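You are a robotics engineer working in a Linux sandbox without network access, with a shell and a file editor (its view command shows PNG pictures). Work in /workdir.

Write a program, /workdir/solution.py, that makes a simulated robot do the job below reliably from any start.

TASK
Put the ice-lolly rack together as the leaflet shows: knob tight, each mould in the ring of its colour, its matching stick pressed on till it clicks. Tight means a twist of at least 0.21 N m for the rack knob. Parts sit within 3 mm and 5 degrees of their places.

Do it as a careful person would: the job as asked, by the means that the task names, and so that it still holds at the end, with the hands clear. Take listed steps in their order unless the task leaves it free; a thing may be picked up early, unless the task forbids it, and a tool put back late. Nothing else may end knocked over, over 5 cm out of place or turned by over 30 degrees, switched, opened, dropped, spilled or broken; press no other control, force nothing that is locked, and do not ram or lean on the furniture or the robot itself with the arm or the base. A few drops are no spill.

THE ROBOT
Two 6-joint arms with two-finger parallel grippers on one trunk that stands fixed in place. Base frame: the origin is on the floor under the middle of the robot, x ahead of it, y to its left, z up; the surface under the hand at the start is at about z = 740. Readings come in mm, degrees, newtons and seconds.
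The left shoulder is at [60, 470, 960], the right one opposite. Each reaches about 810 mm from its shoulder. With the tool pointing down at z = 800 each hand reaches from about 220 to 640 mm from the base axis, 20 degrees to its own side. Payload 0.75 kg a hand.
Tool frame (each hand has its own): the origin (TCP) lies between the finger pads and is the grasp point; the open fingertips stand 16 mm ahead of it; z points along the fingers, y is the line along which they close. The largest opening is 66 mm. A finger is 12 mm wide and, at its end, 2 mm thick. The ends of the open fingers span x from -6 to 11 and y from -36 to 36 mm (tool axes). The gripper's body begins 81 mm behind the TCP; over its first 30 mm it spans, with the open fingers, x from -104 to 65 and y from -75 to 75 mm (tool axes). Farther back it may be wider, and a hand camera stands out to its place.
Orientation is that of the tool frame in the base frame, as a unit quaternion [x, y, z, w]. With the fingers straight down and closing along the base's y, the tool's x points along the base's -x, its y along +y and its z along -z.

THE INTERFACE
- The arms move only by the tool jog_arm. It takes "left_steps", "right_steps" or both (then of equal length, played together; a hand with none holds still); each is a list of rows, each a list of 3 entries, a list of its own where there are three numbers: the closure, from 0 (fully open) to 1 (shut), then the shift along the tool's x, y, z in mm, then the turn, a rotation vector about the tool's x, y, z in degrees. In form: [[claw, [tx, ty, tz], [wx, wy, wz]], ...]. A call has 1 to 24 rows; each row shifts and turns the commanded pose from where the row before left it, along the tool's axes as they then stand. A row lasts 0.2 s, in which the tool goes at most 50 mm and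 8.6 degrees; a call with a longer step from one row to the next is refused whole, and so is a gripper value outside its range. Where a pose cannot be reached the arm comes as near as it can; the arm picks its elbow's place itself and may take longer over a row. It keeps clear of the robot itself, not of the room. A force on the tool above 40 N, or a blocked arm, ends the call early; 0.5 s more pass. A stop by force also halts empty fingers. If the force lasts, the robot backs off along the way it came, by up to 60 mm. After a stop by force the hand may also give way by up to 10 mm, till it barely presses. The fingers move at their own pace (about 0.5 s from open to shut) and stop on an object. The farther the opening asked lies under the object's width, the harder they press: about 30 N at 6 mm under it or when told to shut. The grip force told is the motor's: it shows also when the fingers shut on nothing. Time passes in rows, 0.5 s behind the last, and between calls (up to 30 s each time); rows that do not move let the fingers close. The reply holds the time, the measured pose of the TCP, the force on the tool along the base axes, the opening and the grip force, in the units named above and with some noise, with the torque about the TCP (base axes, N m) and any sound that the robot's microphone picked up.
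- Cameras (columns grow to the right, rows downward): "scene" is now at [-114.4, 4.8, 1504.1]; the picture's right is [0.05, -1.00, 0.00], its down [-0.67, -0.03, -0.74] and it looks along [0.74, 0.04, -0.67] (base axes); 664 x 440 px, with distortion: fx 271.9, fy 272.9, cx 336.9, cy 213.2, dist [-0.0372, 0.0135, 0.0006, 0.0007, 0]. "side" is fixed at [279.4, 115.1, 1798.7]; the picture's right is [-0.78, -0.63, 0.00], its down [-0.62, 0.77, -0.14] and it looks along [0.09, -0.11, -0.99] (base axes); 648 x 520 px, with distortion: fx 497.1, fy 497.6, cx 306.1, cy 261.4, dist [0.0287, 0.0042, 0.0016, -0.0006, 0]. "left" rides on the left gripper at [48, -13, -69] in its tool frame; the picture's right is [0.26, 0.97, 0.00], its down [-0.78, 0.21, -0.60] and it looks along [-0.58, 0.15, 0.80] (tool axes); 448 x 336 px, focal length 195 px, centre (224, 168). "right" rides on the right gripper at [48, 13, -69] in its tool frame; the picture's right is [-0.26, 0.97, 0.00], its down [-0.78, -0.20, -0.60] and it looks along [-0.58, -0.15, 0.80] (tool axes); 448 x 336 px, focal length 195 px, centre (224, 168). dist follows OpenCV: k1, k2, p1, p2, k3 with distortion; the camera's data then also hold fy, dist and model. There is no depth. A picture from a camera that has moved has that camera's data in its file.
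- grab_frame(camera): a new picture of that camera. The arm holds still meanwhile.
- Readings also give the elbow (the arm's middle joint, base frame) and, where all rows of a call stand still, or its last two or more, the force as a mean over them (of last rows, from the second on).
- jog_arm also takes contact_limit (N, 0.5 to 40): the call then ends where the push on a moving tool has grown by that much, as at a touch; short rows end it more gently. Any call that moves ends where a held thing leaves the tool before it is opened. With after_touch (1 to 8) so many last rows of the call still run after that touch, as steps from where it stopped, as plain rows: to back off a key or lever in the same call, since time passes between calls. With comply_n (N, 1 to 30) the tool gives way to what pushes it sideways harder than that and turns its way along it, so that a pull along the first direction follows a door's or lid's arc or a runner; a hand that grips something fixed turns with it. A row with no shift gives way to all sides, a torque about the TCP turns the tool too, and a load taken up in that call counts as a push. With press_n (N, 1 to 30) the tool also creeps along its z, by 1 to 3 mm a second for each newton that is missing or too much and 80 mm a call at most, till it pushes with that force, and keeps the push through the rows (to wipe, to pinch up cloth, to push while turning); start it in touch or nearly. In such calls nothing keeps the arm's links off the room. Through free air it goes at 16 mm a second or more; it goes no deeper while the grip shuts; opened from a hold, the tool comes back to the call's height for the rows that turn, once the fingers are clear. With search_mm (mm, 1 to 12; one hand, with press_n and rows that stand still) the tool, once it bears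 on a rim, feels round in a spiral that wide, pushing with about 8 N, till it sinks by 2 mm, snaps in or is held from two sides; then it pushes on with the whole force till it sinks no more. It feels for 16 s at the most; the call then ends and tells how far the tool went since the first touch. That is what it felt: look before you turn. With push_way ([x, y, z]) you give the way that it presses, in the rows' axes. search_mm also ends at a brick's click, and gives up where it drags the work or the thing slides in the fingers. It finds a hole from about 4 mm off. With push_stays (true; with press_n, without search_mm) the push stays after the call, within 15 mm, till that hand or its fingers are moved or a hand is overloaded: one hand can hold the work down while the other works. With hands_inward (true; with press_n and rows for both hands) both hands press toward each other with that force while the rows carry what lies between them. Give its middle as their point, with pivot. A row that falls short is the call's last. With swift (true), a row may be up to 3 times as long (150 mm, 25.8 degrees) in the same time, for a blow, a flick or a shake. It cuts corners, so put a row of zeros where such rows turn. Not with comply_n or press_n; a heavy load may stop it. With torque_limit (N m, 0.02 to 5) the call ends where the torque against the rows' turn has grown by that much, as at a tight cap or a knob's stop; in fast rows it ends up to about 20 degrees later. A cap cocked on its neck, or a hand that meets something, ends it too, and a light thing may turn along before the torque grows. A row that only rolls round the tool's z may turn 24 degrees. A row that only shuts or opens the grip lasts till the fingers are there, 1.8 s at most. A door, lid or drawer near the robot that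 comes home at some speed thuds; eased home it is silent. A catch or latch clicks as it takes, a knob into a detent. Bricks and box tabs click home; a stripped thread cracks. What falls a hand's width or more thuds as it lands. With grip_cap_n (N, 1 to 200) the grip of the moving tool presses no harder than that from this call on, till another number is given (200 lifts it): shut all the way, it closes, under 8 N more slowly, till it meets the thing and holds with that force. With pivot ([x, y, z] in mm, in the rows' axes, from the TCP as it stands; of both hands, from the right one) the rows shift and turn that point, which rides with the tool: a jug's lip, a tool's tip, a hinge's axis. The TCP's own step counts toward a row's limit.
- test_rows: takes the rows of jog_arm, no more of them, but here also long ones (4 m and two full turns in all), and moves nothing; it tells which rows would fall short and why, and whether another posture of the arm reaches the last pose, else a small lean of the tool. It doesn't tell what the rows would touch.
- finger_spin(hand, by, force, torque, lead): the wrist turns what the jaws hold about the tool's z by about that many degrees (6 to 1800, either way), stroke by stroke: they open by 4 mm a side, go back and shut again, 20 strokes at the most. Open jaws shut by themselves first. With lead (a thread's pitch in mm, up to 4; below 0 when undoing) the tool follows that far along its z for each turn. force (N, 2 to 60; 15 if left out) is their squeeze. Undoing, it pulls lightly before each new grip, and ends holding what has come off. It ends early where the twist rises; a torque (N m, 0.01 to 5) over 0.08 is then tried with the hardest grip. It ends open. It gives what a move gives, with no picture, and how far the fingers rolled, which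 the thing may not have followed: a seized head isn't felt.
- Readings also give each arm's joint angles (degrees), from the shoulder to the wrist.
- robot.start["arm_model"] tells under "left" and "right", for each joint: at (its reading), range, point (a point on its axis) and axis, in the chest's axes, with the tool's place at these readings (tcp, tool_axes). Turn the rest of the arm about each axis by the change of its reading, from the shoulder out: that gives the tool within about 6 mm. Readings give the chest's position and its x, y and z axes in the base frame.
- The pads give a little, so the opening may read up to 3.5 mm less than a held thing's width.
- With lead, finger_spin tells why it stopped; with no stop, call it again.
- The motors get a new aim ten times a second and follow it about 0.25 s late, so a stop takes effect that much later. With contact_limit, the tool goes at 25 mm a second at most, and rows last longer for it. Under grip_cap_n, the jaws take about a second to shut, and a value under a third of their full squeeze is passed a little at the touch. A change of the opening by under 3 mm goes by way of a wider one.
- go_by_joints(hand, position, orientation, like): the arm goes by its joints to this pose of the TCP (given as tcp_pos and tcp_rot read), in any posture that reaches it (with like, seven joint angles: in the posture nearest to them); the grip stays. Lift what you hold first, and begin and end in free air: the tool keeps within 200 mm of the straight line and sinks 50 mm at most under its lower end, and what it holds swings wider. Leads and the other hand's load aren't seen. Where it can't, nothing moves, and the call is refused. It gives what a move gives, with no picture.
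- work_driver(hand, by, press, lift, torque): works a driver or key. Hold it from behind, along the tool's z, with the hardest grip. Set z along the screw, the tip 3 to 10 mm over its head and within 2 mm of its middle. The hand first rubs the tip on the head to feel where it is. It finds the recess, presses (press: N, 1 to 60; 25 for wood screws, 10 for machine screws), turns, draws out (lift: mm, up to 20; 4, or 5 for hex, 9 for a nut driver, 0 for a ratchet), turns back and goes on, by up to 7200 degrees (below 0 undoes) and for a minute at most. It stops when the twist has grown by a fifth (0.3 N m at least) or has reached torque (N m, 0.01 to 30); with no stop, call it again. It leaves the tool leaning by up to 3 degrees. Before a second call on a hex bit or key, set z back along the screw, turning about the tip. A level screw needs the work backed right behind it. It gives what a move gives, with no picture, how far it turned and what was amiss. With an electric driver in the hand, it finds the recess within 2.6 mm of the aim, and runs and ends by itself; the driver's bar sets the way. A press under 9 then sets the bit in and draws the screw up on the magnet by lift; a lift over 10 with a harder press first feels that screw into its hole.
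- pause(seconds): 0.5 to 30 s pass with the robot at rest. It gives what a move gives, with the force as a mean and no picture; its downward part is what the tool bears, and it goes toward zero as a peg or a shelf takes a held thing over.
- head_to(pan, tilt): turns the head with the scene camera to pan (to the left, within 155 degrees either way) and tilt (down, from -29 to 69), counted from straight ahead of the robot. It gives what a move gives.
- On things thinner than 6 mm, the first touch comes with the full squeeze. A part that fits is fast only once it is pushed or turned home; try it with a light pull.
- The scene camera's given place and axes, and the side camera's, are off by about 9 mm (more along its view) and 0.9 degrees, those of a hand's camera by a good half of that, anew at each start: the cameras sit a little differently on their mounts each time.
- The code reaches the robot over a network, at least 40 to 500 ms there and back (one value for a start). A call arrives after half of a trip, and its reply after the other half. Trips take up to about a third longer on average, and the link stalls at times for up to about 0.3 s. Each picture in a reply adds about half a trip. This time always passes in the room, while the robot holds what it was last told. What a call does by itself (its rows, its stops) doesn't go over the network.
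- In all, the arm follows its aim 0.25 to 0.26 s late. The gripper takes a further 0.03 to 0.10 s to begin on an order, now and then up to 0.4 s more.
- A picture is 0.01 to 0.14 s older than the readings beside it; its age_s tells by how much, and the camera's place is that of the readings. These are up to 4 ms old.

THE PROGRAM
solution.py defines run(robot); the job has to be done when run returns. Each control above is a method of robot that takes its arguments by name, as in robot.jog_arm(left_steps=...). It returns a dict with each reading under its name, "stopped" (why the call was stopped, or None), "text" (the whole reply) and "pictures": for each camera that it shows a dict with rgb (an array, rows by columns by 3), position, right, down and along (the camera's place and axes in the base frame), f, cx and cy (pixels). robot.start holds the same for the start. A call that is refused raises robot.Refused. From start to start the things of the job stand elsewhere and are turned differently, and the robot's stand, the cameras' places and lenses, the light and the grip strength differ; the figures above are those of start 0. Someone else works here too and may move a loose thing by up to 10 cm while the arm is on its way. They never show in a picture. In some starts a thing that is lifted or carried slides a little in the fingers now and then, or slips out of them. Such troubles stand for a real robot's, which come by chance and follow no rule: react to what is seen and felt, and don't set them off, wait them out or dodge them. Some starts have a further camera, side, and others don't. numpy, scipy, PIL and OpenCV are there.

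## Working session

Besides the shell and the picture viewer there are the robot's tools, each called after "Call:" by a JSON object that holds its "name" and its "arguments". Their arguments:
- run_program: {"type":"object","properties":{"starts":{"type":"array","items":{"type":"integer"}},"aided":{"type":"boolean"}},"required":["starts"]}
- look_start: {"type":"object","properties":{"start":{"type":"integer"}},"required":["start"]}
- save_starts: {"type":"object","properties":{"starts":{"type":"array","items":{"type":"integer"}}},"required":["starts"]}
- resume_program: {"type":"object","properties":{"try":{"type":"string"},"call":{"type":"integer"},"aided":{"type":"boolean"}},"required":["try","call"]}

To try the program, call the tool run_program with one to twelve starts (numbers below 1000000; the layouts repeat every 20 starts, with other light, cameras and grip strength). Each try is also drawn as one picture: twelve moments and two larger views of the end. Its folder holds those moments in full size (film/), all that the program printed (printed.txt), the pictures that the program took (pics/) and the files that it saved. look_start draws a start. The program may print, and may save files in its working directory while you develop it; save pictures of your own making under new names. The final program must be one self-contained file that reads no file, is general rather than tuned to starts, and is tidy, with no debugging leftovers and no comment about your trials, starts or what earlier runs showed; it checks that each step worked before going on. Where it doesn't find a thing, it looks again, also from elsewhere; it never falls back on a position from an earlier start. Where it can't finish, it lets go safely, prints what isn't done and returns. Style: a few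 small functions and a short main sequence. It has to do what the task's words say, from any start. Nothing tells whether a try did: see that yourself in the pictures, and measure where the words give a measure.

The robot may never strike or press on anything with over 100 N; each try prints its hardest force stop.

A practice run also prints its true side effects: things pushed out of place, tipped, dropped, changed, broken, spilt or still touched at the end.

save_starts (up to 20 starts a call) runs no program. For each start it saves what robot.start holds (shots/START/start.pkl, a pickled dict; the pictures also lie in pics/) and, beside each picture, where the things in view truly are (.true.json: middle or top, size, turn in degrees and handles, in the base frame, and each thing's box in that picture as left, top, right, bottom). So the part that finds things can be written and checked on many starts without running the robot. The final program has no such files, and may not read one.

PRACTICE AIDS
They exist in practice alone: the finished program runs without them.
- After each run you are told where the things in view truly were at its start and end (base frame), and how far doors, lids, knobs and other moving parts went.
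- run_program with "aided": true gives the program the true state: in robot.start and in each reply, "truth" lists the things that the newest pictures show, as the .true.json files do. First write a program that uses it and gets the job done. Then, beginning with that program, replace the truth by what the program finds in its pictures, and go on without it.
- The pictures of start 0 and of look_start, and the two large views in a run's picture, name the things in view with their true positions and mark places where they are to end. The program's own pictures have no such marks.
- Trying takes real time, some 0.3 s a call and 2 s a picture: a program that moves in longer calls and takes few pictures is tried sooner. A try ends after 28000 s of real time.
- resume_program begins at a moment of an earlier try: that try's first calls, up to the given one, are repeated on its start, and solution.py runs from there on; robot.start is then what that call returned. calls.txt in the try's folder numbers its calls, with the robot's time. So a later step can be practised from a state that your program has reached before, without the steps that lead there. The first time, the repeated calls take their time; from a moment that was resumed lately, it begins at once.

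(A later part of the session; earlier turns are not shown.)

Call:
{"name": "run_program", "arguments": {"starts": [1,2,3,4,5,7], "aided": true}}

```text
start 1: the program ran to its end; ended at 884 s after 702 calls; force stops 2, the hardest at 40 N; side effects: none; picture: runs/014_start1/film.png
truly, at the start (base frame, mm): lolly stand middle [458.0, -8.0, 774.0], turned -86.0 degrees; lolly rack plate middle [627.0, 230.0, 770.0], turned -90.0 degrees; red lolly mould middle [497.0, 230.0, 789.0], turned 180.0 degrees; orange lolly mould middle [427.0, 300.0, 789.0], turned 180.0 degrees; yellow lolly mould middle [497.0, 160.0, 789.0], turned 180.0 degrees; green lolly mould middle [427.0, 160.0, 789.0], turned 180.0 degrees; blue lolly mould middle [497.0, 300.0, 789.0], turned 180.0 degrees; purple lolly mould middle [427.0, 230.0, 789.0], turned 180.0 degrees; rack knob middle [627.0, 85.0, 767.0], turned 180.0 degrees; red lolly stick middle [444.0, -355.0, 807.0], turned 165.0 degrees; orange lolly stick middle [512.0, -373.0, 807.0], turned 165.0 degrees; yellow lolly stick middle [548.0, -238.0, 807.0], turned 165.0 degrees; green lolly stick middle [480.0, -220.0, 807.0], turned 165.0 degrees; blue lolly stick middle [462.0, -288.0, 807.0], turned 165.0 degrees; purple lolly stick middle [530.0, -306.0, 807.0], turned 165.0 degrees; mould board middle [462.0, 230.0, 750.0], turned -90.0 degrees
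truly, at the end (base frame, mm): lolly stand middle [306.0, -22.0, 774.0], turned -91.0 degrees; lolly rack plate middle [306.0, -22.0, 792.0], turned -90.0 degrees; red lolly mould middle [265.0, 44.0, 793.0], turned 179.0 degrees; orange lolly mould middle [264.0, -22.0, 793.0], turned -180.0 degrees; yellow lolly mould middle [263.0, -89.0, 793.0], turned -180.0 degrees; green lolly mould middle [348.0, 44.0, 793.0], turned -177.0 degrees; blue lolly mould middle [348.0, -22.0, 793.0], turned -179.0 degrees; purple lolly mould middle [348.0, -88.0, 793.0], turned -173.0 degrees; rack knob middle [306.0, -22.0, 814.0], turned 154.0 degrees; red lolly stick middle [265.0, 44.0, 827.0], turned 163.0 degrees; orange lolly stick middle [263.0, -22.0, 827.0], turned 165.0 degrees; yellow lolly stick middle [263.0, -89.0, 827.0], turned 165.0 degrees; green lolly stick middle [346.0, 44.0, 832.0], turned 164.0 degrees; blue lolly stick middle [347.0, -22.0, 827.0], turned 165.0 degrees; purple lolly stick middle [348.0, -88.0, 827.0], turned 164.0 degrees; stick block middle [496.0, -297.0, 774.0], turned -105.0 degrees
fit_plate: the stand is not where it was
fit_stick: the green stick does not click
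fit_stick: the right hand cannot reach so far
fit_stick: the right hand cannot reach so far
fit_stick: the right hand cannot reach so far
6 5

start 2: the program ran to its end; ended at 972 s after 684 calls; force stops 1, the hardest at 40 N; side effects: none; picture: runs/014_start2/film.png
truly, at the start (base frame, mm): lolly stand middle [477.0, -15.0, 774.0], turned -97.0 degrees; lolly rack plate middle [627.0, 230.0, 770.0], turned -90.0 degrees; red lolly mould middle [503.0, 232.0, 789.0], turned 179.0 degrees; orange lolly mould middle [434.0, 303.0, 789.0], turned 179.0 degrees; yellow lolly mould middle [502.0, 162.0, 789.0], turned 179.0 degrees; green lolly mould middle [432.0, 163.0, 789.0], turned 179.0 degrees; blue lolly mould middle [504.0, 302.0, 789.0], turned 179.0 degrees; purple lolly mould middle [433.0, 233.0, 789.0], turned 179.0 degrees; rack knob middle [627.0, 85.0, 767.0], turned 180.0 degrees; red lolly stick middle [456.0, -354.0, 807.0], turned -175.0 degrees; orange lolly stick middle [525.0, -348.0, 807.0], turned -175.0 degrees; yellow lolly stick middle [514.0, -209.0, 807.0], turned -175.0 degrees; green lolly stick middle [444.0, -215.0, 807.0], turned -175.0 degrees; blue lolly stick middle [450.0, -284.0, 807.0], turned -175.0 degrees; purple lolly stick middle [519.0, -279.0, 807.0], turned -175.0 degrees; mould board middle [468.0, 232.0, 750.0], turned -91.0 degrees
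truly, at the end (base frame, mm): lolly stand middle [293.0, -27.0, 774.0], turned -95.0 degrees; lolly rack plate middle [293.0, -28.0, 792.0], turned -95.0 degrees; red lolly mould middle [256.0, 42.0, 793.0], turned -169.0 degrees; orange lolly mould middle [251.0, -24.0, 793.0], turned -177.0 degrees; yellow lolly mould middle [246.0, -90.0, 793.0], turned -179.0 degrees; green lolly mould middle [340.0, 34.0, 793.0], turned -175.0 degrees; blue lolly mould middle [335.0, -31.0, 793.0], turned -177.0 degrees; purple lolly mould middle [329.0, -96.0, 793.0], turned -178.0 degrees; rack knob middle [293.0, -27.0, 814.0], turned 158.0 degrees; red lolly stick middle [253.0, 42.0, 832.0], turned -168.0 degrees; orange lolly stick middle [251.0, -24.0, 826.0], turned -177.0 degrees; yellow lolly stick middle [246.0, -90.0, 827.0], turned -175.0 degrees; green lolly stick middle [339.0, 34.0, 827.0], turned -175.0 degrees; blue lolly stick middle [334.0, -31.0, 827.0], turned -175.0 degrees; purple lolly stick middle [329.0, -96.0, 827.0], turned -175.0 degrees; stick block middle [485.0, -282.0, 774.0], turned -85.0 degrees
fit_stick: the red stick does not click
fit_stick: the right hand cannot reach so far
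fit_stick: the right hand cannot reach so far
fit_stick: the right hand cannot reach so far
6 5

start 3: the program ran to its end; ended at 882 s after 649 calls; force stops 0; side effects: none; picture: runs/014_start3/film.png
truly, at the start (base frame, mm): lolly stand middle [468.0, -9.0, 774.0], turned -98.0 degrees; lolly rack plate middle [627.0, 230.0, 770.0], turned -90.0 degrees; red lolly mould middle [497.0, 230.0, 789.0], turned 180.0 degrees; orange lolly mould middle [427.0, 300.0, 789.0], turned 180.0 degrees; yellow lolly mould middle [497.0, 160.0, 789.0], turned 180.0 degrees; green lolly mould middle [427.0, 160.0, 789.0], turned 180.0 degrees; blue lolly mould middle [497.0, 300.0, 789.0], turned 180.0 degrees; purple lolly mould middle [427.0, 230.0, 789.0], turned 180.0 degrees; rack knob middle [627.0, 85.0, 767.0], turned 180.0 degrees; red lolly stick middle [448.0, -347.0, 807.0], turned -178.0 degrees; orange lolly stick middle [518.0, -345.0, 807.0], turned -178.0 degrees; yellow lolly stick middle [514.0, -205.0, 807.0], turned -178.0 degrees; green lolly stick middle [444.0, -207.0, 807.0], turned -178.0 degrees; blue lolly stick middle [446.0, -277.0, 807.0], turned -178.0 degrees; purple lolly stick middle [516.0, -275.0, 807.0], turned -178.0 degrees; stick block middle [481.0, -276.0, 774.0], turned -88.0 degrees
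truly, at the end (base frame, mm): lolly stand middle [313.0, -21.0, 774.0], turned -96.0 degrees; lolly rack plate middle [313.0, -21.0, 792.0], turned -96.0 degrees; red lolly mould middle [277.0, 50.0, 793.0], turned -169.0 degrees; orange lolly mould middle [270.0, -17.0, 793.0], turned -179.0 degrees; yellow lolly mould middle [263.0, -83.0, 793.0], turned -179.0 degrees; green lolly mould middle [361.0, 40.0, 793.0], turned -179.0 degrees; blue lolly mould middle [354.0, -26.0, 793.0], turned -179.0 degrees; purple lolly mould middle [348.0, -90.0, 793.0], turned -174.0 degrees; rack knob middle [313.0, -21.0, 814.0], turned 159.0 degrees; red lolly stick middle [277.0, 50.0, 827.0], turned -179.0 degrees; orange lolly stick middle [271.0, -17.0, 827.0], turned -179.0 degrees; yellow lolly stick middle [263.0, -83.0, 827.0], turned -179.0 degrees; green lolly stick middle [360.0, 40.0, 826.0], turned -178.0 degrees; blue lolly stick middle [353.0, -26.0, 826.0], turned -179.0 degrees; purple lolly stick middle [348.0, -90.0, 827.0], turned -178.0 degrees; stick block middle [481.0, -276.0, 774.0], turned -88.0 degrees
6 6

start 4: the program ran to its end; ended at 870 s after 685 calls; force stops 0; side effects: none; picture: runs/014_start4/film.png
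truly, at the start (base frame, mm): lolly stand middle [477.0, -16.0, 774.0], turned -97.0 degrees; lolly rack plate middle [627.0, 230.0, 770.0], turned -90.0 degrees; red lolly mould middle [492.0, 233.0, 789.0], turned -178.0 degrees; orange lolly mould middle [420.0, 301.0, 789.0], turned -178.0 degrees; yellow lolly mould middle [494.0, 163.0, 789.0], turned -178.0 degrees; green lolly mould middle [424.0, 161.0, 789.0], turned -178.0 degrees; blue lolly mould middle [490.0, 303.0, 789.0], turned -178.0 degrees; purple lolly mould middle [422.0, 231.0, 789.0], turned -178.0 degrees; rack knob middle [627.0, 85.0, 767.0], turned 180.0 degrees; red lolly stick middle [430.0, -321.0, 807.0], turned 177.0 degrees; orange lolly stick middle [500.0, -325.0, 807.0], turned 177.0 degrees; yellow lolly stick middle [508.0, -186.0, 807.0], turned 177.0 degrees; green lolly stick middle [438.0, -182.0, 807.0], turned 177.0 degrees; blue lolly stick middle [434.0, -252.0, 807.0], turned 177.0 degrees; purple lolly stick middle [504.0, -255.0, 807.0], turned 177.0 degrees; stick block middle [469.0, -254.0, 774.0], turned -93.0 degrees
truly, at the end (base frame, mm): lolly stand middle [301.0, -17.0, 774.0], turned -95.0 degrees; lolly rack plate middle [301.0, -18.0, 792.0], turned -95.0 degrees; red lolly mould middle [264.0, 51.0, 793.0], turned -177.0 degrees; orange lolly mould middle [258.0, -13.0, 793.0], turned -170.0 degrees; yellow lolly mould middle [254.0, -80.0, 793.0], turned -178.0 degrees; green lolly mould middle [348.0, 45.0, 793.0], turned -170.0 degrees; blue lolly mould middle [342.0, -21.0, 793.0], turned -176.0 degrees; purple lolly mould middle [338.0, -86.0, 793.0], turned -177.0 degrees; rack knob middle [301.0, -17.0, 814.0], turned 111.0 degrees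; red lolly stick middle [263.0, 51.0, 827.0], turned 177.0 degrees; orange lolly stick middle [257.0, -13.0, 833.0], turned -177.0 degrees; yellow lolly stick middle [253.0, -80.0, 827.0], turned 177.0 degrees; green lolly stick middle [346.0, 46.0, 833.0], turned -180.0 degrees; blue lolly stick middle [342.0, -21.0, 827.0], turned 177.0 degrees; purple lolly stick middle [338.0, -86.0, 827.0], turned 176.0 degrees; stick block middle [469.0, -254.0, 774.0], turned -93.0 degrees
fit_stick: the green stick does not click
fit_stick: the right hand cannot reach so far
fit_stick: the right hand cannot reach so far
fit_stick: the right hand cannot reach so far
fit_stick: the orange stick does not click
fit_stick: the right hand cannot reach so far
fit_stick: the right hand cannot reach so far
fit_stick: the right hand cannot reach so far
6 4

start 5: the program ran to its end; ended at 919 s after 678 calls; force stops 0; side effects: none; picture: runs/014_start5/film.png
truly, at the start (base frame, mm): lolly stand middle [493.0, -18.0, 774.0], turned -88.0 degrees; lolly rack plate middle [627.0, 230.0, 770.0], turned -90.0 degrees; red lolly mould middle [506.0, 231.0, 789.0], turned 180.0 degrees; orange lolly mould middle [436.0, 301.0, 789.0], turned 180.0 degrees; yellow lolly mould middle [506.0, 161.0, 789.0], turned 180.0 degrees; green lolly mould middle [436.0, 161.0, 789.0], turned 180.0 degrees; blue lolly mould middle [506.0, 301.0, 789.0], turned 180.0 degrees; purple lolly mould middle [436.0, 231.0, 789.0], turned 180.0 degrees; rack knob middle [627.0, 85.0, 767.0], turned 180.0 degrees; red lolly stick middle [430.0, -317.0, 807.0], turned 177.0 degrees; orange lolly stick middle [500.0, -321.0, 807.0], turned 177.0 degrees; yellow lolly stick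 middle [509.0, -181.0, 807.0], turned 177.0 degrees; green lolly stick middle [439.0, -177.0, 807.0], turned 177.0 degrees; blue lolly stick middle [435.0, -247.0, 807.0], turned 177.0 degrees; purple lolly stick middle [504.0, -251.0, 807.0], turned 177.0 degrees; stick block middle [470.0, -249.0, 774.0], turned -93.0 degrees
truly, at the end (base frame, mm): lolly stand middle [296.0, -29.0, 774.0], turned -88.0 degrees; lolly rack plate middle [297.0, -30.0, 792.0], turned -88.0 degrees; red lolly mould middle [252.0, 35.0, 793.0], turned -179.0 degrees; orange lolly mould middle [255.0, -31.0, 793.0], turned -179.0 degrees; yellow lolly mould middle [257.0, -97.0, 793.0], turned -179.0 degrees; green lolly mould middle [336.0, 37.0, 793.0], turned 179.0 degrees; blue lolly mould middle [338.0, -29.0, 793.0], turned -179.0 degrees; purple lolly mould middle [341.0, -95.0, 793.0], turned -180.0 degrees; rack knob middle [296.0, -29.0, 814.0], turned 156.0 degrees; red lolly stick middle [252.0, 35.0, 827.0], turned 176.0 degrees; orange lolly stick middle [254.0, -31.0, 827.0], turned 177.0 degrees; yellow lolly stick middle [257.0, -97.0, 827.0], turned 176.0 degrees; green lolly stick middle [336.0, 37.0, 827.0], turned 176.0 degrees; blue lolly stick middle [338.0, -29.0, 827.0], turned 176.0 degrees; purple lolly stick middle [341.0, -95.0, 826.0], turned 177.0 degrees; stick block middle [470.0, -249.0, 774.0], turned -93.0 degrees
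draw_stand_near: the stand is not where it was
6 6

start 7: the program ran to its end; ended at 876 s after 683 calls; force stops 0; side effects: none; picture: runs/014_start7/film.png
truly, at the start (base frame, mm): lolly stand middle [459.0, -12.0, 774.0], turned -88.0 degrees; lolly rack plate middle [619.0, 218.0, 770.0], turned -89.0 degrees; red lolly mould middle [497.0, 230.0, 789.0], turned -180.0 degrees; orange lolly mould middle [427.0, 300.0, 789.0], turned -180.0 degrees; yellow lolly mould middle [497.0, 160.0, 789.0], turned -180.0 degrees; green lolly mould middle [427.0, 160.0, 789.0], turned -180.0 degrees; blue lolly mould middle [497.0, 300.0, 789.0], turned -180.0 degrees; purple lolly mould middle [427.0, 230.0, 789.0], turned -180.0 degrees; rack knob middle [622.0, 73.0, 767.0], turned -179.0 degrees; red lolly stick middle [448.0, -344.0, 807.0], turned -176.0 degrees; orange lolly stick middle [518.0, -340.0, 807.0], turned -176.0 degrees; yellow lolly stick middle [509.0, -200.0, 807.0], turned -176.0 degrees; green lolly stick middle [439.0, -204.0, 807.0], turned -176.0 degrees; blue lolly stick middle [443.0, -274.0, 807.0], turned -176.0 degrees; purple lolly stick middle [513.0, -270.0, 807.0], turned -176.0 degrees; mould board middle [462.0, 230.0, 750.0], turned -90.0 degrees
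truly, at the end (base frame, mm): lolly stand middle [322.0, -16.0, 774.0], turned -91.0 degrees; lolly rack plate middle [322.0, -16.0, 792.0], turned -91.0 degrees; red lolly mould middle [281.0, 51.0, 793.0], turned -176.0 degrees; orange lolly mould middle [280.0, -15.0, 793.0], turned -168.0 degrees; yellow lolly mould middle [279.0, -82.0, 793.0], turned 180.0 degrees; green lolly mould middle [365.0, 49.0, 793.0], turned -179.0 degrees; blue lolly mould middle [365.0, -16.0, 793.0], turned -180.0 degrees; purple lolly mould middle [363.0, -82.0, 793.0], turned -175.0 degrees; rack knob middle [322.0, -16.0, 814.0], turned 160.0 degrees; red lolly stick middle [280.0, 51.0, 826.0], turned -176.0 degrees; orange lolly stick middle [278.0, -15.0, 832.0], turned -172.0 degrees; yellow lolly stick middle [278.0, -82.0, 827.0], turned -176.0 degrees; green lolly stick middle [364.0, 49.0, 827.0], turned -176.0 degrees; blue lolly stick middle [364.0, -16.0, 826.0], turned 173.0 degrees; purple lolly stick middle [362.0, -82.0, 827.0], turned -176.0 degrees; stick block middle [478.0, -272.0, 774.0], turned -86.0 degrees
fit_stick: the yellow stick was not found
fit_stick: the orange stick does not click
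fit_stick: the right hand cannot reach so far
fit_stick: the right hand cannot reach so far
fit_stick: the right hand cannot reach so far
6 5
```

```bash
cd /workdir/runs; for s in 1 2; do echo == $s; grep -B16 -A3 "TROUBLE.*click" 014_start$s/log.txt | cut -c1-215; done; echo == ok; awk '/STEP fit_stick purple/,/UPRIGHT/' 014_start4/log.txt | tail -19 | cut -c1-200
```

```text
== 1
[562] r move [351.5  48.1 885.7]  err [ 0.1 -0.5  0. ] [ 0.2  0.  -0.1] F [1.1, 2.0, 4.0] w 11.5 t 721.9
[563] r move [351.5  48.1 879.8]  err [0.2 0.7 1.3] [ 0.3 -0.1 -0.1] F [2.0, 6.2, 6.0] w 11.5 t 723.1
[564] r move [351.5  48.1 875.1]  err [0.3 0.9 3.1] [ 0.4 -0.1  0.2] F [1.8, 3.8, 7.2] w 11.5 t 724.3
[565] r move [351.5  48.1 872.3] push3 err [-0.4  0.9  1.4] [ 0.5 -0.   0.1] F [3.1, 6.8, 11.3] w 11.5 t 725.4
[566] r move [351.5  48.1 867.7] push3 err [-0.4  0.7  0.8] [0.1 0.2 0.2] F [-2.4, -5.9, 8.3] w 11.5 t 726.6
[567] r move [351.5  48.1 862.5] push3 err [-0.5  0.3  1.3] [0.5 0.  0.3] F [1.6, 6.3, 10.7] w 11.5 t 727.8
[568] r move [351.5  48.1 857.8] push3 err [-0.5  0.8  4.8] [ 0.3 -0.   0.3] F [-6.7, -13.8, 11.0] w 11.5 t 729.0
[569] r move [351.5  48.1 856.6] push6 err [0.2 1.1 5.8] [ 0.6 -0.3  0.2] F [2.9, 7.3, 19.4] w 11.5 t 730.2
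[570] r move [351.5  48.1 856.4] push9 err [0.4 1.4 6. ] [ 0.5 -0.2  0.1] F [-7.7, -17.2, 17.6] w 11.5 t 731.4
[571] r move [351.5  48.1 856.4] push12 err [0.3 1.5 5.7] [ 0.6 -0.2  0.2] F [0.1, 0.8, 26.6] w 11.5 t 732.6
[572] r move [351.5  48.1 856.1] push15 err [0.4 1.6 5.8] [ 0.6 -0.2  0.4] F [5.2, 10.6, 32.5] w 11.5 t 733.8
[573] r move [351.5  48.1 855.9] push18 err [-0.   1.3  5.6] [ 0.5 -0.2  0.6] F [1.9, 5.5, 36.3] w 11.7 t 734.9
[574] ! jog_arm {} ['stopped in row 2 (right hand): the force on the tool passed its limit at 40 N (the readings are from after the stop); the commanded pose is now the measured one'] [350.6, 45.7, 861.9] F [-3.2, -
[574] r move [351.5  48.1 855.7] push21 err [0.4 1.4 5.3] [ 0.5 -0.3  0.8] F [-3.2, -5.9, -0.4] w 11.7 t 736.0
[575] ! jog_arm {} ['stopped in row 3 (right hand): the force on the tool passed its limit at 40 N (the readings are from after the stop); the commanded pose is now the measured one'] [349.2, 45.0, 861.4] F [-2.2, -
[575] r move [351.5  48.1 855.7] push24 err [-1.1  0.7  4.7] [ 0.1 -0.   0.8] F [-2.2, -6.1, 0.2] w 11.7 t 737.5
[575] TROUBLE Trouble('the green stick does not click')
[576] l move [333.4 418.7 998.9]  err [-2.8  1.5  1.9] [-0.4 -0.3  0.1] F [-9.0, 1.7, -3.4] w 51.7 t 738.2
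[577] l grip 52.0 51.7 0.0 [ 330.8  420.2 1000.9]
[578] r move [350.4  48.8 860.5]  err [0.  0.1 0.3] [ 0.1  0.  -0.1] F [-2.6, -3.1, -1.2] w 11.5 t 739.8
== 2
[645] r move [260.5  44.4 896. ]  err [-0.5  0.  -1.1] [-0.1 -0.  -0.1] F [0.3, 2.6, 5.2] w 11.6 t 928.2
[646] fit red stick* 0.74 d[-0.1 -0.  -0.1] at[ -3.8  -0.2 -12.2][-19.9   0.1 -53.8]; red mould 0.37 d[ 0.2 -0.2 -0.2] at[260.1  43.8 834.3][-0.   0.  57.3]; plate 0.44 d[ 0.2 -0.3 -0.1] at[296.9 -26.2 795.3][-0.  -
[647] r move [260.5  44.4 888. ]  err [-1.3  0.4 -0.5] [ 0.1 -0.1  0.3] F [0.7, 2.8, 6.1] w 11.6 t 929.9
[648] r move [260.5  44.4 881.5]  err [-0.7  0.9 -0.4] [0.2 0.1 0. ] F [0.2, 2.3, 5.4] w 11.6 t 931.4
[649] r move [260.5  44.4 875.1]  err [-0.7  0.7 -1. ] [ 0.2  0.  -0. ] F [0.5, 2.9, 4.9] w 11.6 t 932.7
[650] r move [260.5  44.4 868.1]  err [-0.   1.4  5.1] [ 0.4 -0.   0.2] F [0.4, 2.2, 10.2] w 11.6 t 934.0
[651] r move [260.5  44.4 867.2] push3 err [-0.3 -0.1 -3.1] [-0.3 -0.  -0. ] F [1.8, 4.8, 8.2] w 11.6 t 935.4
[652] r move [260.5  44.4 858.2] push3 err [0.6 1.  5.2] [ 0.3 -0.5  0. ] F [1.7, 8.1, 18.3] w 11.6 t 936.7
[653] r move [260.5  44.4 858. ] push6 err [0.7 1.2 5.3] [ 0.5 -0.3  0.1] F [1.0, 5.0, 20.9] w 11.6 t 937.8
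[654] r move [260.5  44.4 858. ] push9 err [0.6 1.  5.2] [ 0.5 -0.2 -0. ] F [-1.6, -4.5, 20.6] w 11.8 t 939.0
[655] r move [260.5  44.4 858. ] push12 err [0.6 0.9 5.1] [ 0.5 -0.2  0.1] F [-0.5, -3.8, 24.6] w 11.8 t 940.1
[656] r move [260.5  44.4 858. ] push15 err [-0.8  0.4  3.6] [ 0.3 -0.1  0.1] F [-0.3, 1.2, 28.6] w 12.0 t 941.2
[657] r move [260.5  44.4 858. ] push18 err [-1.2 -0.   3. ] [ 0.3  0.  -0.1] F [-3.2, -9.7, 30.7] w 12.0 t 942.4
[658] r move [260.5  44.4 858. ] push21 err [-1.6 -0.4  2.7] [0.1 0.1 0. ] F [-5.2, -17.2, 31.8] w 12.0 t 943.5
[659] ! jog_arm {} ['stopped in row 2 (right hand): the force on the tool passed its limit at 40 N (the readings are from after the stop); the commanded pose is now the measured one'] [254.6, 44.5, 858.5] F [1.3, 2.
[659] r move [260.5  44.4 858. ] push24 err [-2.4  0.4  2.4] [-0.1  0.1  0.3] F [1.3, 2.3, 1.1] w 12.0 t 945.1
[659] TROUBLE Trouble('the red stick does not click')
[660] l move [334.1 418.9 999.7]  err [-3.6  1.   2.1] [-0.2 -0.1  0.1] F [-9.8, 3.6, -4.1] w 51.8 t 946.1
[661] l grip 52.0 51.8 0.0 [ 331.   420.  1001.5]
[662] r move [258.1  44.8 860.4]  err [ 0.5 -0.3  0.2] [ 0.1 -0.1 -0.1] F [0.4, 2.9, 2.6] w 11.8 t 947.9
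== ok
[462] r move [331.4 -85.5 887.4]  err [ 0.1 -0.2  0. ] [ 0.   0.  -0.1] F [1.2, 1.8, 5.7] w 11.6 t 617.7
[463] r move [331.4 -85.5 881.4]  err [ 0.9 -0.1  1.8] [ 0.1 -0.2  0.1] F [0.0, 2.3, 7.0] w 11.6 t 618.9
[464] r move [331.4 -85.5 877.2]  err [ 1.1 -0.1  2.3] [ 0.1 -0.2 -0.4] F [1.5, 1.4, 7.3] w 11.6 t 620.1
[465] r move [331.4 -85.5 873.5]  err [1.2 0.6 3.1] [ 0.2 -0.3 -0.1] F [1.2, 1.9, 9.0] w 11.6 t 621.3
[466] r move [331.4 -85.5 870.6] push3 err [ 0.5 -0.4  1. ] [ 0.2 -0.3 -0. ] F [0.8, -1.0, 8.2] w 11.6 t 622.5
[467] r move [331.4 -85.5 865.6] push3 err [ 0.3 -0.4  0.6] [-0.1 -0.1  0.1] F [-6.3, -7.6, 6.4] w 11.6 t 623.7
[468] r move [331.4 -85.5 860.3] push3 err [0.5 0.1 3. ] [ 0.  -0.1 -0. ] F [-0.6, 0.9, 14.2] w 11.6 t 624.9
[469] r move [331.4 -85.5 857.4] push6 err [1.2 0.5 5.5] [ 0.1 -0.4  0.1] F [2.1, 1.1, 19.9] w 11.6 t 625.9
[470] r move [331.4 -85.5 857.4] push9 err [1.2 0.7 5.1] [ 0.3 -0.4  0.1] F [1.1, 3.7, 23.9] w 11.6 t 627.0
[471] r move [331.4 -85.5 857.4] push12 err [1.4 0.7 4.9] [ 0.4 -0.5  0.1] F [1.3, 1.2, 26.0] w 11.6 t 628.0
[472] r move [331.4 -85.5 857.4] push15 err [0.4 0.1 4.4] [ 0.1 -0.1  0.3] F [-3.7, -3.9, 28.2] w 11.8 t 629.0
[473] ! jog_arm {} ['heard: snap'] [331.2, -83.1, 857.6] F [5.1, 6.1, 35.3] T [-0.17, -0.3, -0.13] w 12.6 q6 22.7 t 629.9
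[473] r move [331.4 -85.5 857.4] push18 err [-1.7 -2.8 -2.7] [-0.8  0.3  0.1] F [5.1, 6.1, 35.3] w 12.6 t 629.9
[474] r move [329.7 -88.2 854.6]  err [ 0.3  0.  -0. ] [0.1 0.  0. ] F [-1.9, -3.9, -1.2] w 11.6 t 630.9
[475] r grip 52.0 51.6 0.1 [330.2 -87.9 855. ]
[476] r move [330.2 -87.9 900. ]  err [-0.2  0.5 -0.5] [ 0.1  0.2 -0. ] F [-1.7, -0.1, -8.8] w 51.6 t 633.5
[477] fit plate 0.50 d[0.  0.  0.3] at[295.2 -17.  795.2][ 0.   0.  -4.4];
[477] fit purple stick 0.69 d[-0.   0.6 -0.4] at[332.  -85.7 870.3][-0.9 -0.2 57.3];
[477] UPRIGHT True purple stick [-0.   0.6 -0.4]
```

```bash
cd /workdir/runs; for s in 1 2 3 4 5 7; do echo == $s; grep -A1 "heard" 014_start$s/log.txt | grep -o "heard[^']*\|push[0-9]*\|F \[[^]]*\] w" | tr '\n' ' '; echo; grep "twist" 014_start$s/log.txt | awk '{printf "%s ", $3}'; echo; grep -A1 UPRIGHT 014_start$s/log.txt | grep -v "^--" | awk '/UPRIGHT/{printf "%s %s%s ", $3, $4, $5; s=$0; sub(/.*\[/,"[",s); printf "%s",s} /TRUTH/{printf " t%s; ", $NF}' | sed 's/True //g'; echo; grep "stopped in.*force" 014_start$s/log.txt | cut -c1-60; done
```

```text
== 1
heard: snap push21 F [-7.0, -11.6, 27.9] w heard: snap push6 F [-3.2, -6.5, 10.4] w heard: snap push3 F [1.0, 2.8, 10.1] w heard: snap push3 F [1.1, 3.3, 12.3] w heard: snap push24 F [1.1, 1.4, 35.1] w 
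0.06 0.05 0.04 0.07 0.04 0.03 0.03 0.01 -0.02 0.18 0.27 0.25 0.2 0.38 0.42 
purplemould [-1.   1.8  0.5] t0; bluemould [-0.8  0.7  0. ] t0; greenmould [-0.4  0.5 -0.3] t0; yellowmould [-0.4  0.5 -0.3] t0; orangemould [-0.6  0.8  0. ] t0; redmould [-0.4  0.7 -0.3] t0; purplestick [-0.5  0.4 -0.6] t3; bluestick [-0.6  0.4 -0.7] t0; yellowstick [ 0.6  0.1 -0.2] t0; orangestick [0.1 0.4 0. ] t1; redstick [ 0.4  0.1 -0.5] t1; 
[574] ! jog_arm {} ['stopped in row 2 (right hand): the forc
[575] ! jog_arm {} ['stopped in row 3 (right hand): the forc
== 2
heard: snap push6 F [1.3, 2.2, 11.8] w heard: snap push6 F [-4.0, -9.6, 8.5] w heard: snap push6 F [6.2, 9.0, 14.1] w heard: snap push3 F [1.4, 1.3, 11.5] w heard: snap push6 F [-2.2, -7.9, 8.4] w 
0.09 0.04 -0.04 0.05 0.0 0.02 0.01 0.03 0.01 0.26 0.36 0.42 
purplemould [-0.5  0.8 -0.1] t0; bluemould [-0.7  0.9 -0.2] t0; greenmould [-1.   0.7 -0.2] t0; yellowmould [-0.2  0.5 -0.6] t0; orangemould [-0.3  0.7 -0.3] t0; redmould [-0.1  0.6 -0.5] t0; purplestick [-1.5  0.5 -0.4] t0; bluestick [-1.5  0.4 -0.4] t0; greenstick [-2.2 -0.4 -0.5] t1; yellowstick [-0.2  1.1 -0.1] t1; orangestick [-0.8  0.1 -0.4] t0; 
[659] ! jog_arm {} ['stopped in row 2 (right hand): the forc
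== 3
heard: snap push6 F [-0.1, -2.0, 12.2] w heard: snap push6 F [2.0, 4.3, 10.6] w heard: snap push3 F [4.6, 9.0, 14.0] w heard: snap push6 F [-2.4, -5.5, 7.3] w heard: snap push6 F [-2.7, -8.4, 7.4] w heard: snap push3 F [1.5, 4.1, 11.5] w 
0.02 0.13 0.09 0.12 0.04 0.12 0.05 0.07 0.03 0.34 0.42 
purplemould [-0.9  0.5  0.3] t0; bluemould [ 0.2 -1.4  0.1] t0; greenmould [-0.7  0.5  0. ] t0; yellowmould [-0.6  0.9  0. ] t0; orangemould [-0.1 -0.9 -0.1] t0; redmould [-1.  1.  0.] t0; purplestick [ 0.2  0.9 -0.2] t0; bluestick [-0.8 -0.4 -0.4] t0; greenstick [-0.9 -0.4 -0.4] t0; yellowstick [ 0.7  0.1 -0.1] t1; orangestick [ 0.   0.5 -0.1] t0; redstick [-0.5  1.3 -0.4] t0; 
== 4
heard: snap push18 F [5.1, 6.1, 35.3] w heard: snap push6 F [-0.7, -2.6, 10.6] w heard: snap push6 F [0.1, -1.5, 11.0] w heard: snap push6 F [-2.2, -10.8, 9.0] w 
0.07 0.08 0.11 0.09 0.03 0.12 0.07 0.11 0.1 0.3 0.46 0.58 
purplemould [-0.7  0.4 -0. ] t0; bluemould [-0.6  0.8 -0.2] t0; greenmould [-0.7  0.8 -0.1] t0; yellowmould [0.1 0.5 0. ] t0; orangemould [-0.2  0.9  0.3] t0; redmould [ 0.2 -0.  -0.1] t0; purplestick [-0.   0.6 -0.4] t1; bluestick [-0.8  0.6 -0.5] t0; yellowstick [ 0.6  0.8 -0.2] t1; redstick [-0.8 -0.1 -0.8] t0; 
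== 5
heard: snap push6 F [-5.1, -6.2, 9.8] w heard: snap push3 F [-4.4, -8.2, 5.8] w heard: snap push6 F [-5.6, -12.5, 9.0] w heard: snap push6 F [-5.0, -9.6, 8.1] w heard: snap push6 F [-3.4, -6.1, 8.2] w heard: snap push3 F [2.0, 5.0, 10.5] w 
-0.02 0.04 0.08 -0.03 0.04 0.01 0.07 0.01 -0.0 0.28 0.25 0.27 0.39 0.39 
purplemould [-0.7  0.8  0.2] t0; bluemould [-0.9  0.6  0.1] t0; greenmould [-0.7  0.6  0. ] t0; yellowmould [-1.   0.9  0.3] t0; orangemould [-0.4  0.7  0. ] t0; redmould [-0.3  0.1 -0.1] t0; purplestick [-0.2 -0.2 -0.5] t0; bluestick [-0.4  0.5 -0.4] t0; greenstick [-0.1 -0.4 -0.4] t0; yellowstick [ 0.8  0.7 -0. ] t1; orangestick [ 0.1  0.4 -0. ] t1; redstick [ 0.5  0.8 -0.5] t0; 
== 7
heard: snap push3 F [0.4, -0.3, 8.9] w heard: snap push6 F [-4.4, -6.7, 9.4] w heard: snap push3 F [2.4, 5.0, 10.1] w heard: snap push6 F [2.0, 6.2, 14.8] w heard: snap push6 F [2.1, 3.5, 12.3] w 
0.04 0.06 0.11 0.05 0.11 0.09 0.09 0.13 0.04 0.2 0.27 0.4 0.21 0.33 0.44 0.27 0.23 0.31 0.34 0.26 0.37 0.45 
purplemould [-0.7  0.9 -0.1] t0; bluemould [ 0.4 -0.2 -0. ] t0; greenmould [-0.3  0.7 -0.4] t0; yellowmould [-0.2 -0.2 -0.2] t0; orangemould [-0.2  0.8 -0.2] t0; redmould [-0.3  0.7 -0.6] t0; purplestick [-0.6  1.  -0.2] t1; bluestick [-0.1  0.6 -0.2] t0; greenstick [-0.   0.1 -0.3] t1; yellowstick [ 0.4 -0.2 -0.1] t1; redstick [-0.6  0.5 -0.3] t0; 
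```

```bash
cd /workdir/dev; ls; wc -l p*.py dbg.py; cat mk.sh; cat p1.py p2.py
```

```text
c1.py
c2.py
c3.py
c4.py
c5.py
col.py
dbg.py
e1.py
e10.py
e2.py
e3.py
e4.py
e5.py
e6.py
e7.py
e8.py
e9.py
ed.py
g1.py
g10.py
g11.py
g12.py
g13.py
g14.py
g15.py
g2.py
g3.py
g4.py
g5.py
g6.py
g7.py
g8.py
h1.py
h2.py
h3.py
h4.py
k1.py
k2.py
kin.py
lib.py
meas.py
mk.sh
mont.py
mot0.py
mounts.pkl
old_p5.txt
old_p6.txt
p1_geometry.py
p2_shapes.py
p3_vision.py
p4_belief.py
p5_arm.py
p6_task.py
plateposes.pkl
standposes.pkl
tt.py
   95 p1_geometry.py
   66 p2_shapes.py
   96 p3_vision.py
   79 p4_belief.py
  207 p5_arm.py
  373 p6_task.py
   91 dbg.py
 1007 total
#!/bin/bash
cd /workdir/dev; cat p[0-9]_*.py "$@" > ../solution.py; python3 -m py_compile ../solution.py && wc -l ../solution.py; rm -rf ../__pycache__cat: p1.py: No such file or directory
cat: p2.py: No such file or directory
```

```bash
cd /workdir/dev; cat p3.py p4.py
```

```text
cat: p3.py: No such file or directory
cat: p4.py: No such file or directory
```

```bash
cd /workdir/dev; cat p5.py
```

```text
cat: p5.py: No such file or directory
```

```bash
cd /workdir/dev; cat p6.py
```

```text
cat: p6.py: No such file or directory
```

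```bash
cd /workdir/dev; cat dbg.py; cat ed.py lib.py tt.py mont.py
```

```text
# ================= development only
import pickle as _pk, os as _os
np.set_printoptions(precision=1,suppress=True,linewidth=200)
_LOG=open('log.txt','w');_N=[0];_REC=[];_TRUTH={};_DYN=[]
def log(*a): print(f'[{_N[0]}]',*a,file=_LOG,flush=True)
class _Robot:
    def __init__(s,r): s._r=r;s.start=r.start;s.Refused=r.Refused
    def __getattr__(s,n):
        f=getattr(s._r,n)
        def g(**k):
            _N[0]+=1
            o=f(**k)
            ex=[l for l in o['text'].split('\n') if not l.startswith(('left_','right_','chest','head ','head:','head,','clock','left joints allow','right joints allow','truth','stops so far'))]
            op={a:b for a,b in k.items() if 'steps' not in a and a not in('position','orientation','like','push_way','hand','pan','tilt')}
            h='right' if 'right_steps' in k or k.get('hand')=='right' else 'left'
            if n!='grab_frame' and (ex or o['stopped'] or op): log('!',n,op,ex,o.get(h+'_tcp_pos'),'F',o.get(h+'_wrist_force'),'T',o.get(h+'_ft_torque'),'w',o.get(h+'_grip_width'),'q6',o.get(h+'_joint angles',[0])[-1],'t',o['clock'])
            if n=='grab_frame':
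                d=o['pictures'][k['camera']];cv2.imwrite(f'r{_N[0]:03d}.png',np.ascontiguousarray(d['rgb'][...,::-1]))
                _pk.dump({a:b for a,b in d.items() if a!='rgb'},open(f'c{_N[0]:03d}.pkl','wb'))
            t=o.get('truth')
            if t:
                for a in (t['things'] if isinstance(t,dict) else t): _TRUTH[a['name']]=a
                _pk.dump(t,open(f't{_N[0]:03d}.pkl','wb'))
            return o
        return g
def _dots(im,u,s,col,r=14):
    for v in (u+.5)*s-.5:
        if np.abs(v).max()<1e4: cv2.circle(im,(int(v[0]*16),int(v[1]*16)),r,col,-1,cv2.LINE_AA,4)
_fit=fit_outlines
def fit_outlines(belief,picture,free,parts,place_of,start,reach):
    b0=place_of(belief.x)
    x,cov,sh=_fit(belief,picture,free,parts,place_of,start,reach)
    im=cv2.resize(np.ascontiguousarray(picture.data['rgb'][...,::-1]),None,fx=1.5,fy=1.5,interpolation=cv2.INTER_CUBIC)
    pl=place_of(x)
    for t,p in zip(parts,pl):
        o,e,n,g,v=picture.trace(p,t,2);u=picture.project(apply(p,o));_dots(im,u[g],1.5,(0,255,0));_dots(im,u[~g],1.5,(0,0,255))
    k=0
    while _os.path.exists(f'o{_N[0]:03d}_{k}.jpg'): k+=1
    cv2.imwrite(f'o{_N[0]:03d}_{k}.jpg',im)
    _REC.append(dict(n=_N[0],k=k,data={a:b for a,b in picture.data.items() if a!='rgb'},parts=[(t.name,t.colour,t.held,p,q) for t,p,q in zip(parts,b0,pl)],shares=sh))
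    log('fit',*[f'{t.name}{"*" if t.held else ""} {s:.2f} d{(inv(a)@b)[:3,3]} at{t.pose(x)[:3,3]}{turn_of(t.pose(x)[:3,:3]) if not t.round else t.pose(x)[:3,2]*57.3};' for t,s,a,b in zip(parts,sh,b0,pl)])
    return x,cov,sh
def _after(cls,name,fn):
    old=getattr(cls,name)
    def new(s,*a,**k):
        r=old(s,*a,**k);fn(s,r,*a,**k);return r
    new.__name__=name;setattr(cls,name,new)
def _m(s,r,*g,**k):
    t=s.tool();log(s.name[0],'move',g[-1][:3,3],'push%g'%k['push'] if k.get('push') else '','err',t[:3,3]-g[-1][:3,3],turn_of(t[:3,:3]@g[-1][:3,:3].T),'F',s.reply[s.name+'_wrist_force'],'w',s.width(),'t',s.reply['clock'])
    _DYN.append((_N[0],s.side,s.q,inverse(s.side,s.command),s.reply[s.name+'_wrist_force'],s.reply[s.name+'_ft_torque'],k.get('push',0)))
_after(Arm,'move',_m)
_after(Arm,'grip',lambda s,r,w:log(s.name[0],'grip',w,s.width(),s.reply[s.name+'_grip_force'],s.tool()[:3,3]))
_after(Arm,'twist',lambda s,r:log('twist',round(r,2),'F',s.reply[s.name+'_wrist_force'],s.q[5].round(1)))
_after(Job,'stands_upright',lambda s,r,a,p:(log('UPRIGHT',r,p.name,(inv(s.seat(p))@p.pose())[:3,3]),tr(p.name.replace(' ',' lolly '))))
_after(Job,'read_rings',lambda s,r:log('RINGS',s.rings))
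Arm.__getstate__=lambda s:{k:v for k,v in s.__dict__.items() if k not in('robot',)}
def _parts(j): return [j.stand,j.plate,j.knob,*j.moulds.values(),*j.sticks.values()]
def checkpoint(job):
    st=dict(n=_N[0],x=job.belief.x,cov=job.belief.cov,used=job.belief.used,parts={p.name:{k:v for k,v in p.__dict__.items() if k not in('belief','shape')} for p in _parts(job)},
        arms=[{k:v for k,v in a.__dict__.items() if k not in('robot','belief','reply','heard')} for a in(job.left,job.right)],
        replies=[{k:v for k,v in a.reply.items() if k not in('pictures','truth')} for a in(job.left,job.right)],rings=job.rings,start=job.robot.start0,
        loads={a.name:(p.name,s) for a,(p,s) in job.loads.items()})
    _pk.dump(st,open(f'ck{_N[0]:03d}.pkl','wb'));_pk.dump(_REC,open('rec.pkl','wb'));_pk.dump(_DYN,open('dyn.pkl','wb'))
def restore(robot,f):
    st=_pk.load(open(f,'rb'));robot.start=robot.start0=st['start'];job=Job(robot);_N[0]=st['n']
    job.belief.x[:]=st['x'];job.belief.cov[:]=st['cov'];job.belief.used=st['used'];job.rings=st['rings']
    for p in _parts(job): p.__dict__.update(st['parts'][p.name])
    for a,d,r in zip((job.left,job.right),st['arms'],st['replies']): a.__dict__.update(d);a.reply=r
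    for a,(n,s) in st['loads'].items(): job.loads[getattr(job,a)]=[p for p in _parts(job) if p.name==n][0],s
    return job
def tr(*names):
    for n in names:
        for k,t in _TRUTH.items():
            if n in k: log('TRUTH',k,t['centre'],t['yaw'],t['tilt'])
_att=Hands.attempt
def _a(s,step,*a):
    def st(*a):
        checkpoint(s);log('=== STEP',step.__name__,*a)
        try: step(*a)
        except Exception as e: log('TROUBLE',repr(e));checkpoint(s);raise
    st.__name__=step.__name__
    r=_att(s,st,*a);tr(*([a[0]+' lolly '] if a else ['stand','rack plate','knob']));return r
Hands.attempt=_a
_run=run
def run(robot):
    r=_Robot(robot);r.start0={k:v for k,v in robot.start.items() if k!='truth'}
    try: _run(r)
    except Exception:
        import traceback;log(traceback.format_exc());print(traceback.format_exc()[-120:])
    finally: _pk.dump(_REC,open('rec.pkl','wb'));_pk.dump(_DYN,open('dyn.pkl','wb'));log('END')
def sub(f,*pairs):
    s=open(f).read()
    for a,b in pairs:
        assert s.count(a)==1,(f,a,s.count(a))
        s=s.replace(a,b)
    open(f,'w').write(s)
def cut(f,a,b,new):
    s=open(f).read();i=s.index(a);j=s.index(b,i) if b else len(s)
    open(f,'w').write(s[:i]+new+s[j:])
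import glob,json,pickle,sys,os
_d=os.path.dirname(os.path.abspath(__file__))
for _f in sorted(glob.glob(_d+'/p[0-9]_*.py')): exec(compile(open(_f).read(),_f,'exec'))
from mont import mont
np.set_printoptions(precision=2,suppress=True,linewidth=200)
def load(f):
    p=json.load(open(f+'.json'));p['rgb']=cv2.imread(f+'.png')[...,::-1].copy();return p
def dots(im,u,s,col,r=14):
    for v in (u+.5)*s-.5:
        if np.abs(v).max()<1e4: cv2.circle(im,(int(v[0]*16),int(v[1]*16)),r,col,-1,cv2.LINE_AA,4)
def big(p,s): return cv2.resize(np.ascontiguousarray(p['rgb'][...,::-1]),None,fx=s,fy=s,interpolation=cv2.INTER_CUBIC)
def nominal(s):
    a=np.array([-.5765,.1532*s,.8026]);r=np.array([.2562*s,.9666,0]);a/=norm(a);r-=a*(r@a);r/=norm(r)
    return pose([47.75,-12.8*s,-69.05],np.c_[r,np.cross(a,r),a])
import pickle,sys,os
def T(run,n):
    f=f'/workdir/runs/{run}/t{n:03d}.pkl'
    if not os.path.exists(f): return {}
    t=pickle.load(open(f,'rb'));return {a['name']:a for a in (t['things'] if isinstance(t,dict) else t)}
if __name__=='__main__':
    run=sys.argv[1];a,b=int(sys.argv[2]),int(sys.argv[3])
    last=None
    for n in range(a,b+1):
        t=T(run,n);s=' | '.join(f"{k[:14]} {v['centre']} y{v['yaw']} t{v['tilt']}" for k,v in t.items() if any(w in k for w in sys.argv[4:]))
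        if s!=last: print(n,s)
        last=s
import cv2,numpy as np,glob,sys,os
def mont(fs,out,cols=4,scale=1,crop=None):
    ims=[]
    for f in fs:
        i=cv2.imread(f) if isinstance(f,str) else f
        if crop: i=i[crop[1]:crop[3],crop[0]:crop[2]]
        i=cv2.resize(i,None,fx=scale,fy=scale,interpolation=cv2.INTER_CUBIC)
        if isinstance(f,str): cv2.putText(i,os.path.basename(f)[:-4],(5,20),0,0.6,(0,255,255),2)
        ims.append(i)
    H=max(i.shape[0] for i in ims);W=max(i.shape[1] for i in ims)
    ims=[cv2.copyMakeBorder(i,0,H-i.shape[0],0,W-i.shape[1],0) for i in ims]
    while len(ims)%cols: ims.append(ims[0]*0)
    cv2.imwrite(out,np.vstack([np.hstack(ims[i:i+cols]) for i in range(0,len(ims),cols)]))
if __name__=='__main__':
    mont(sys.argv[4:],sys.argv[1],int(sys.argv[2]),float(sys.argv[3]))
```

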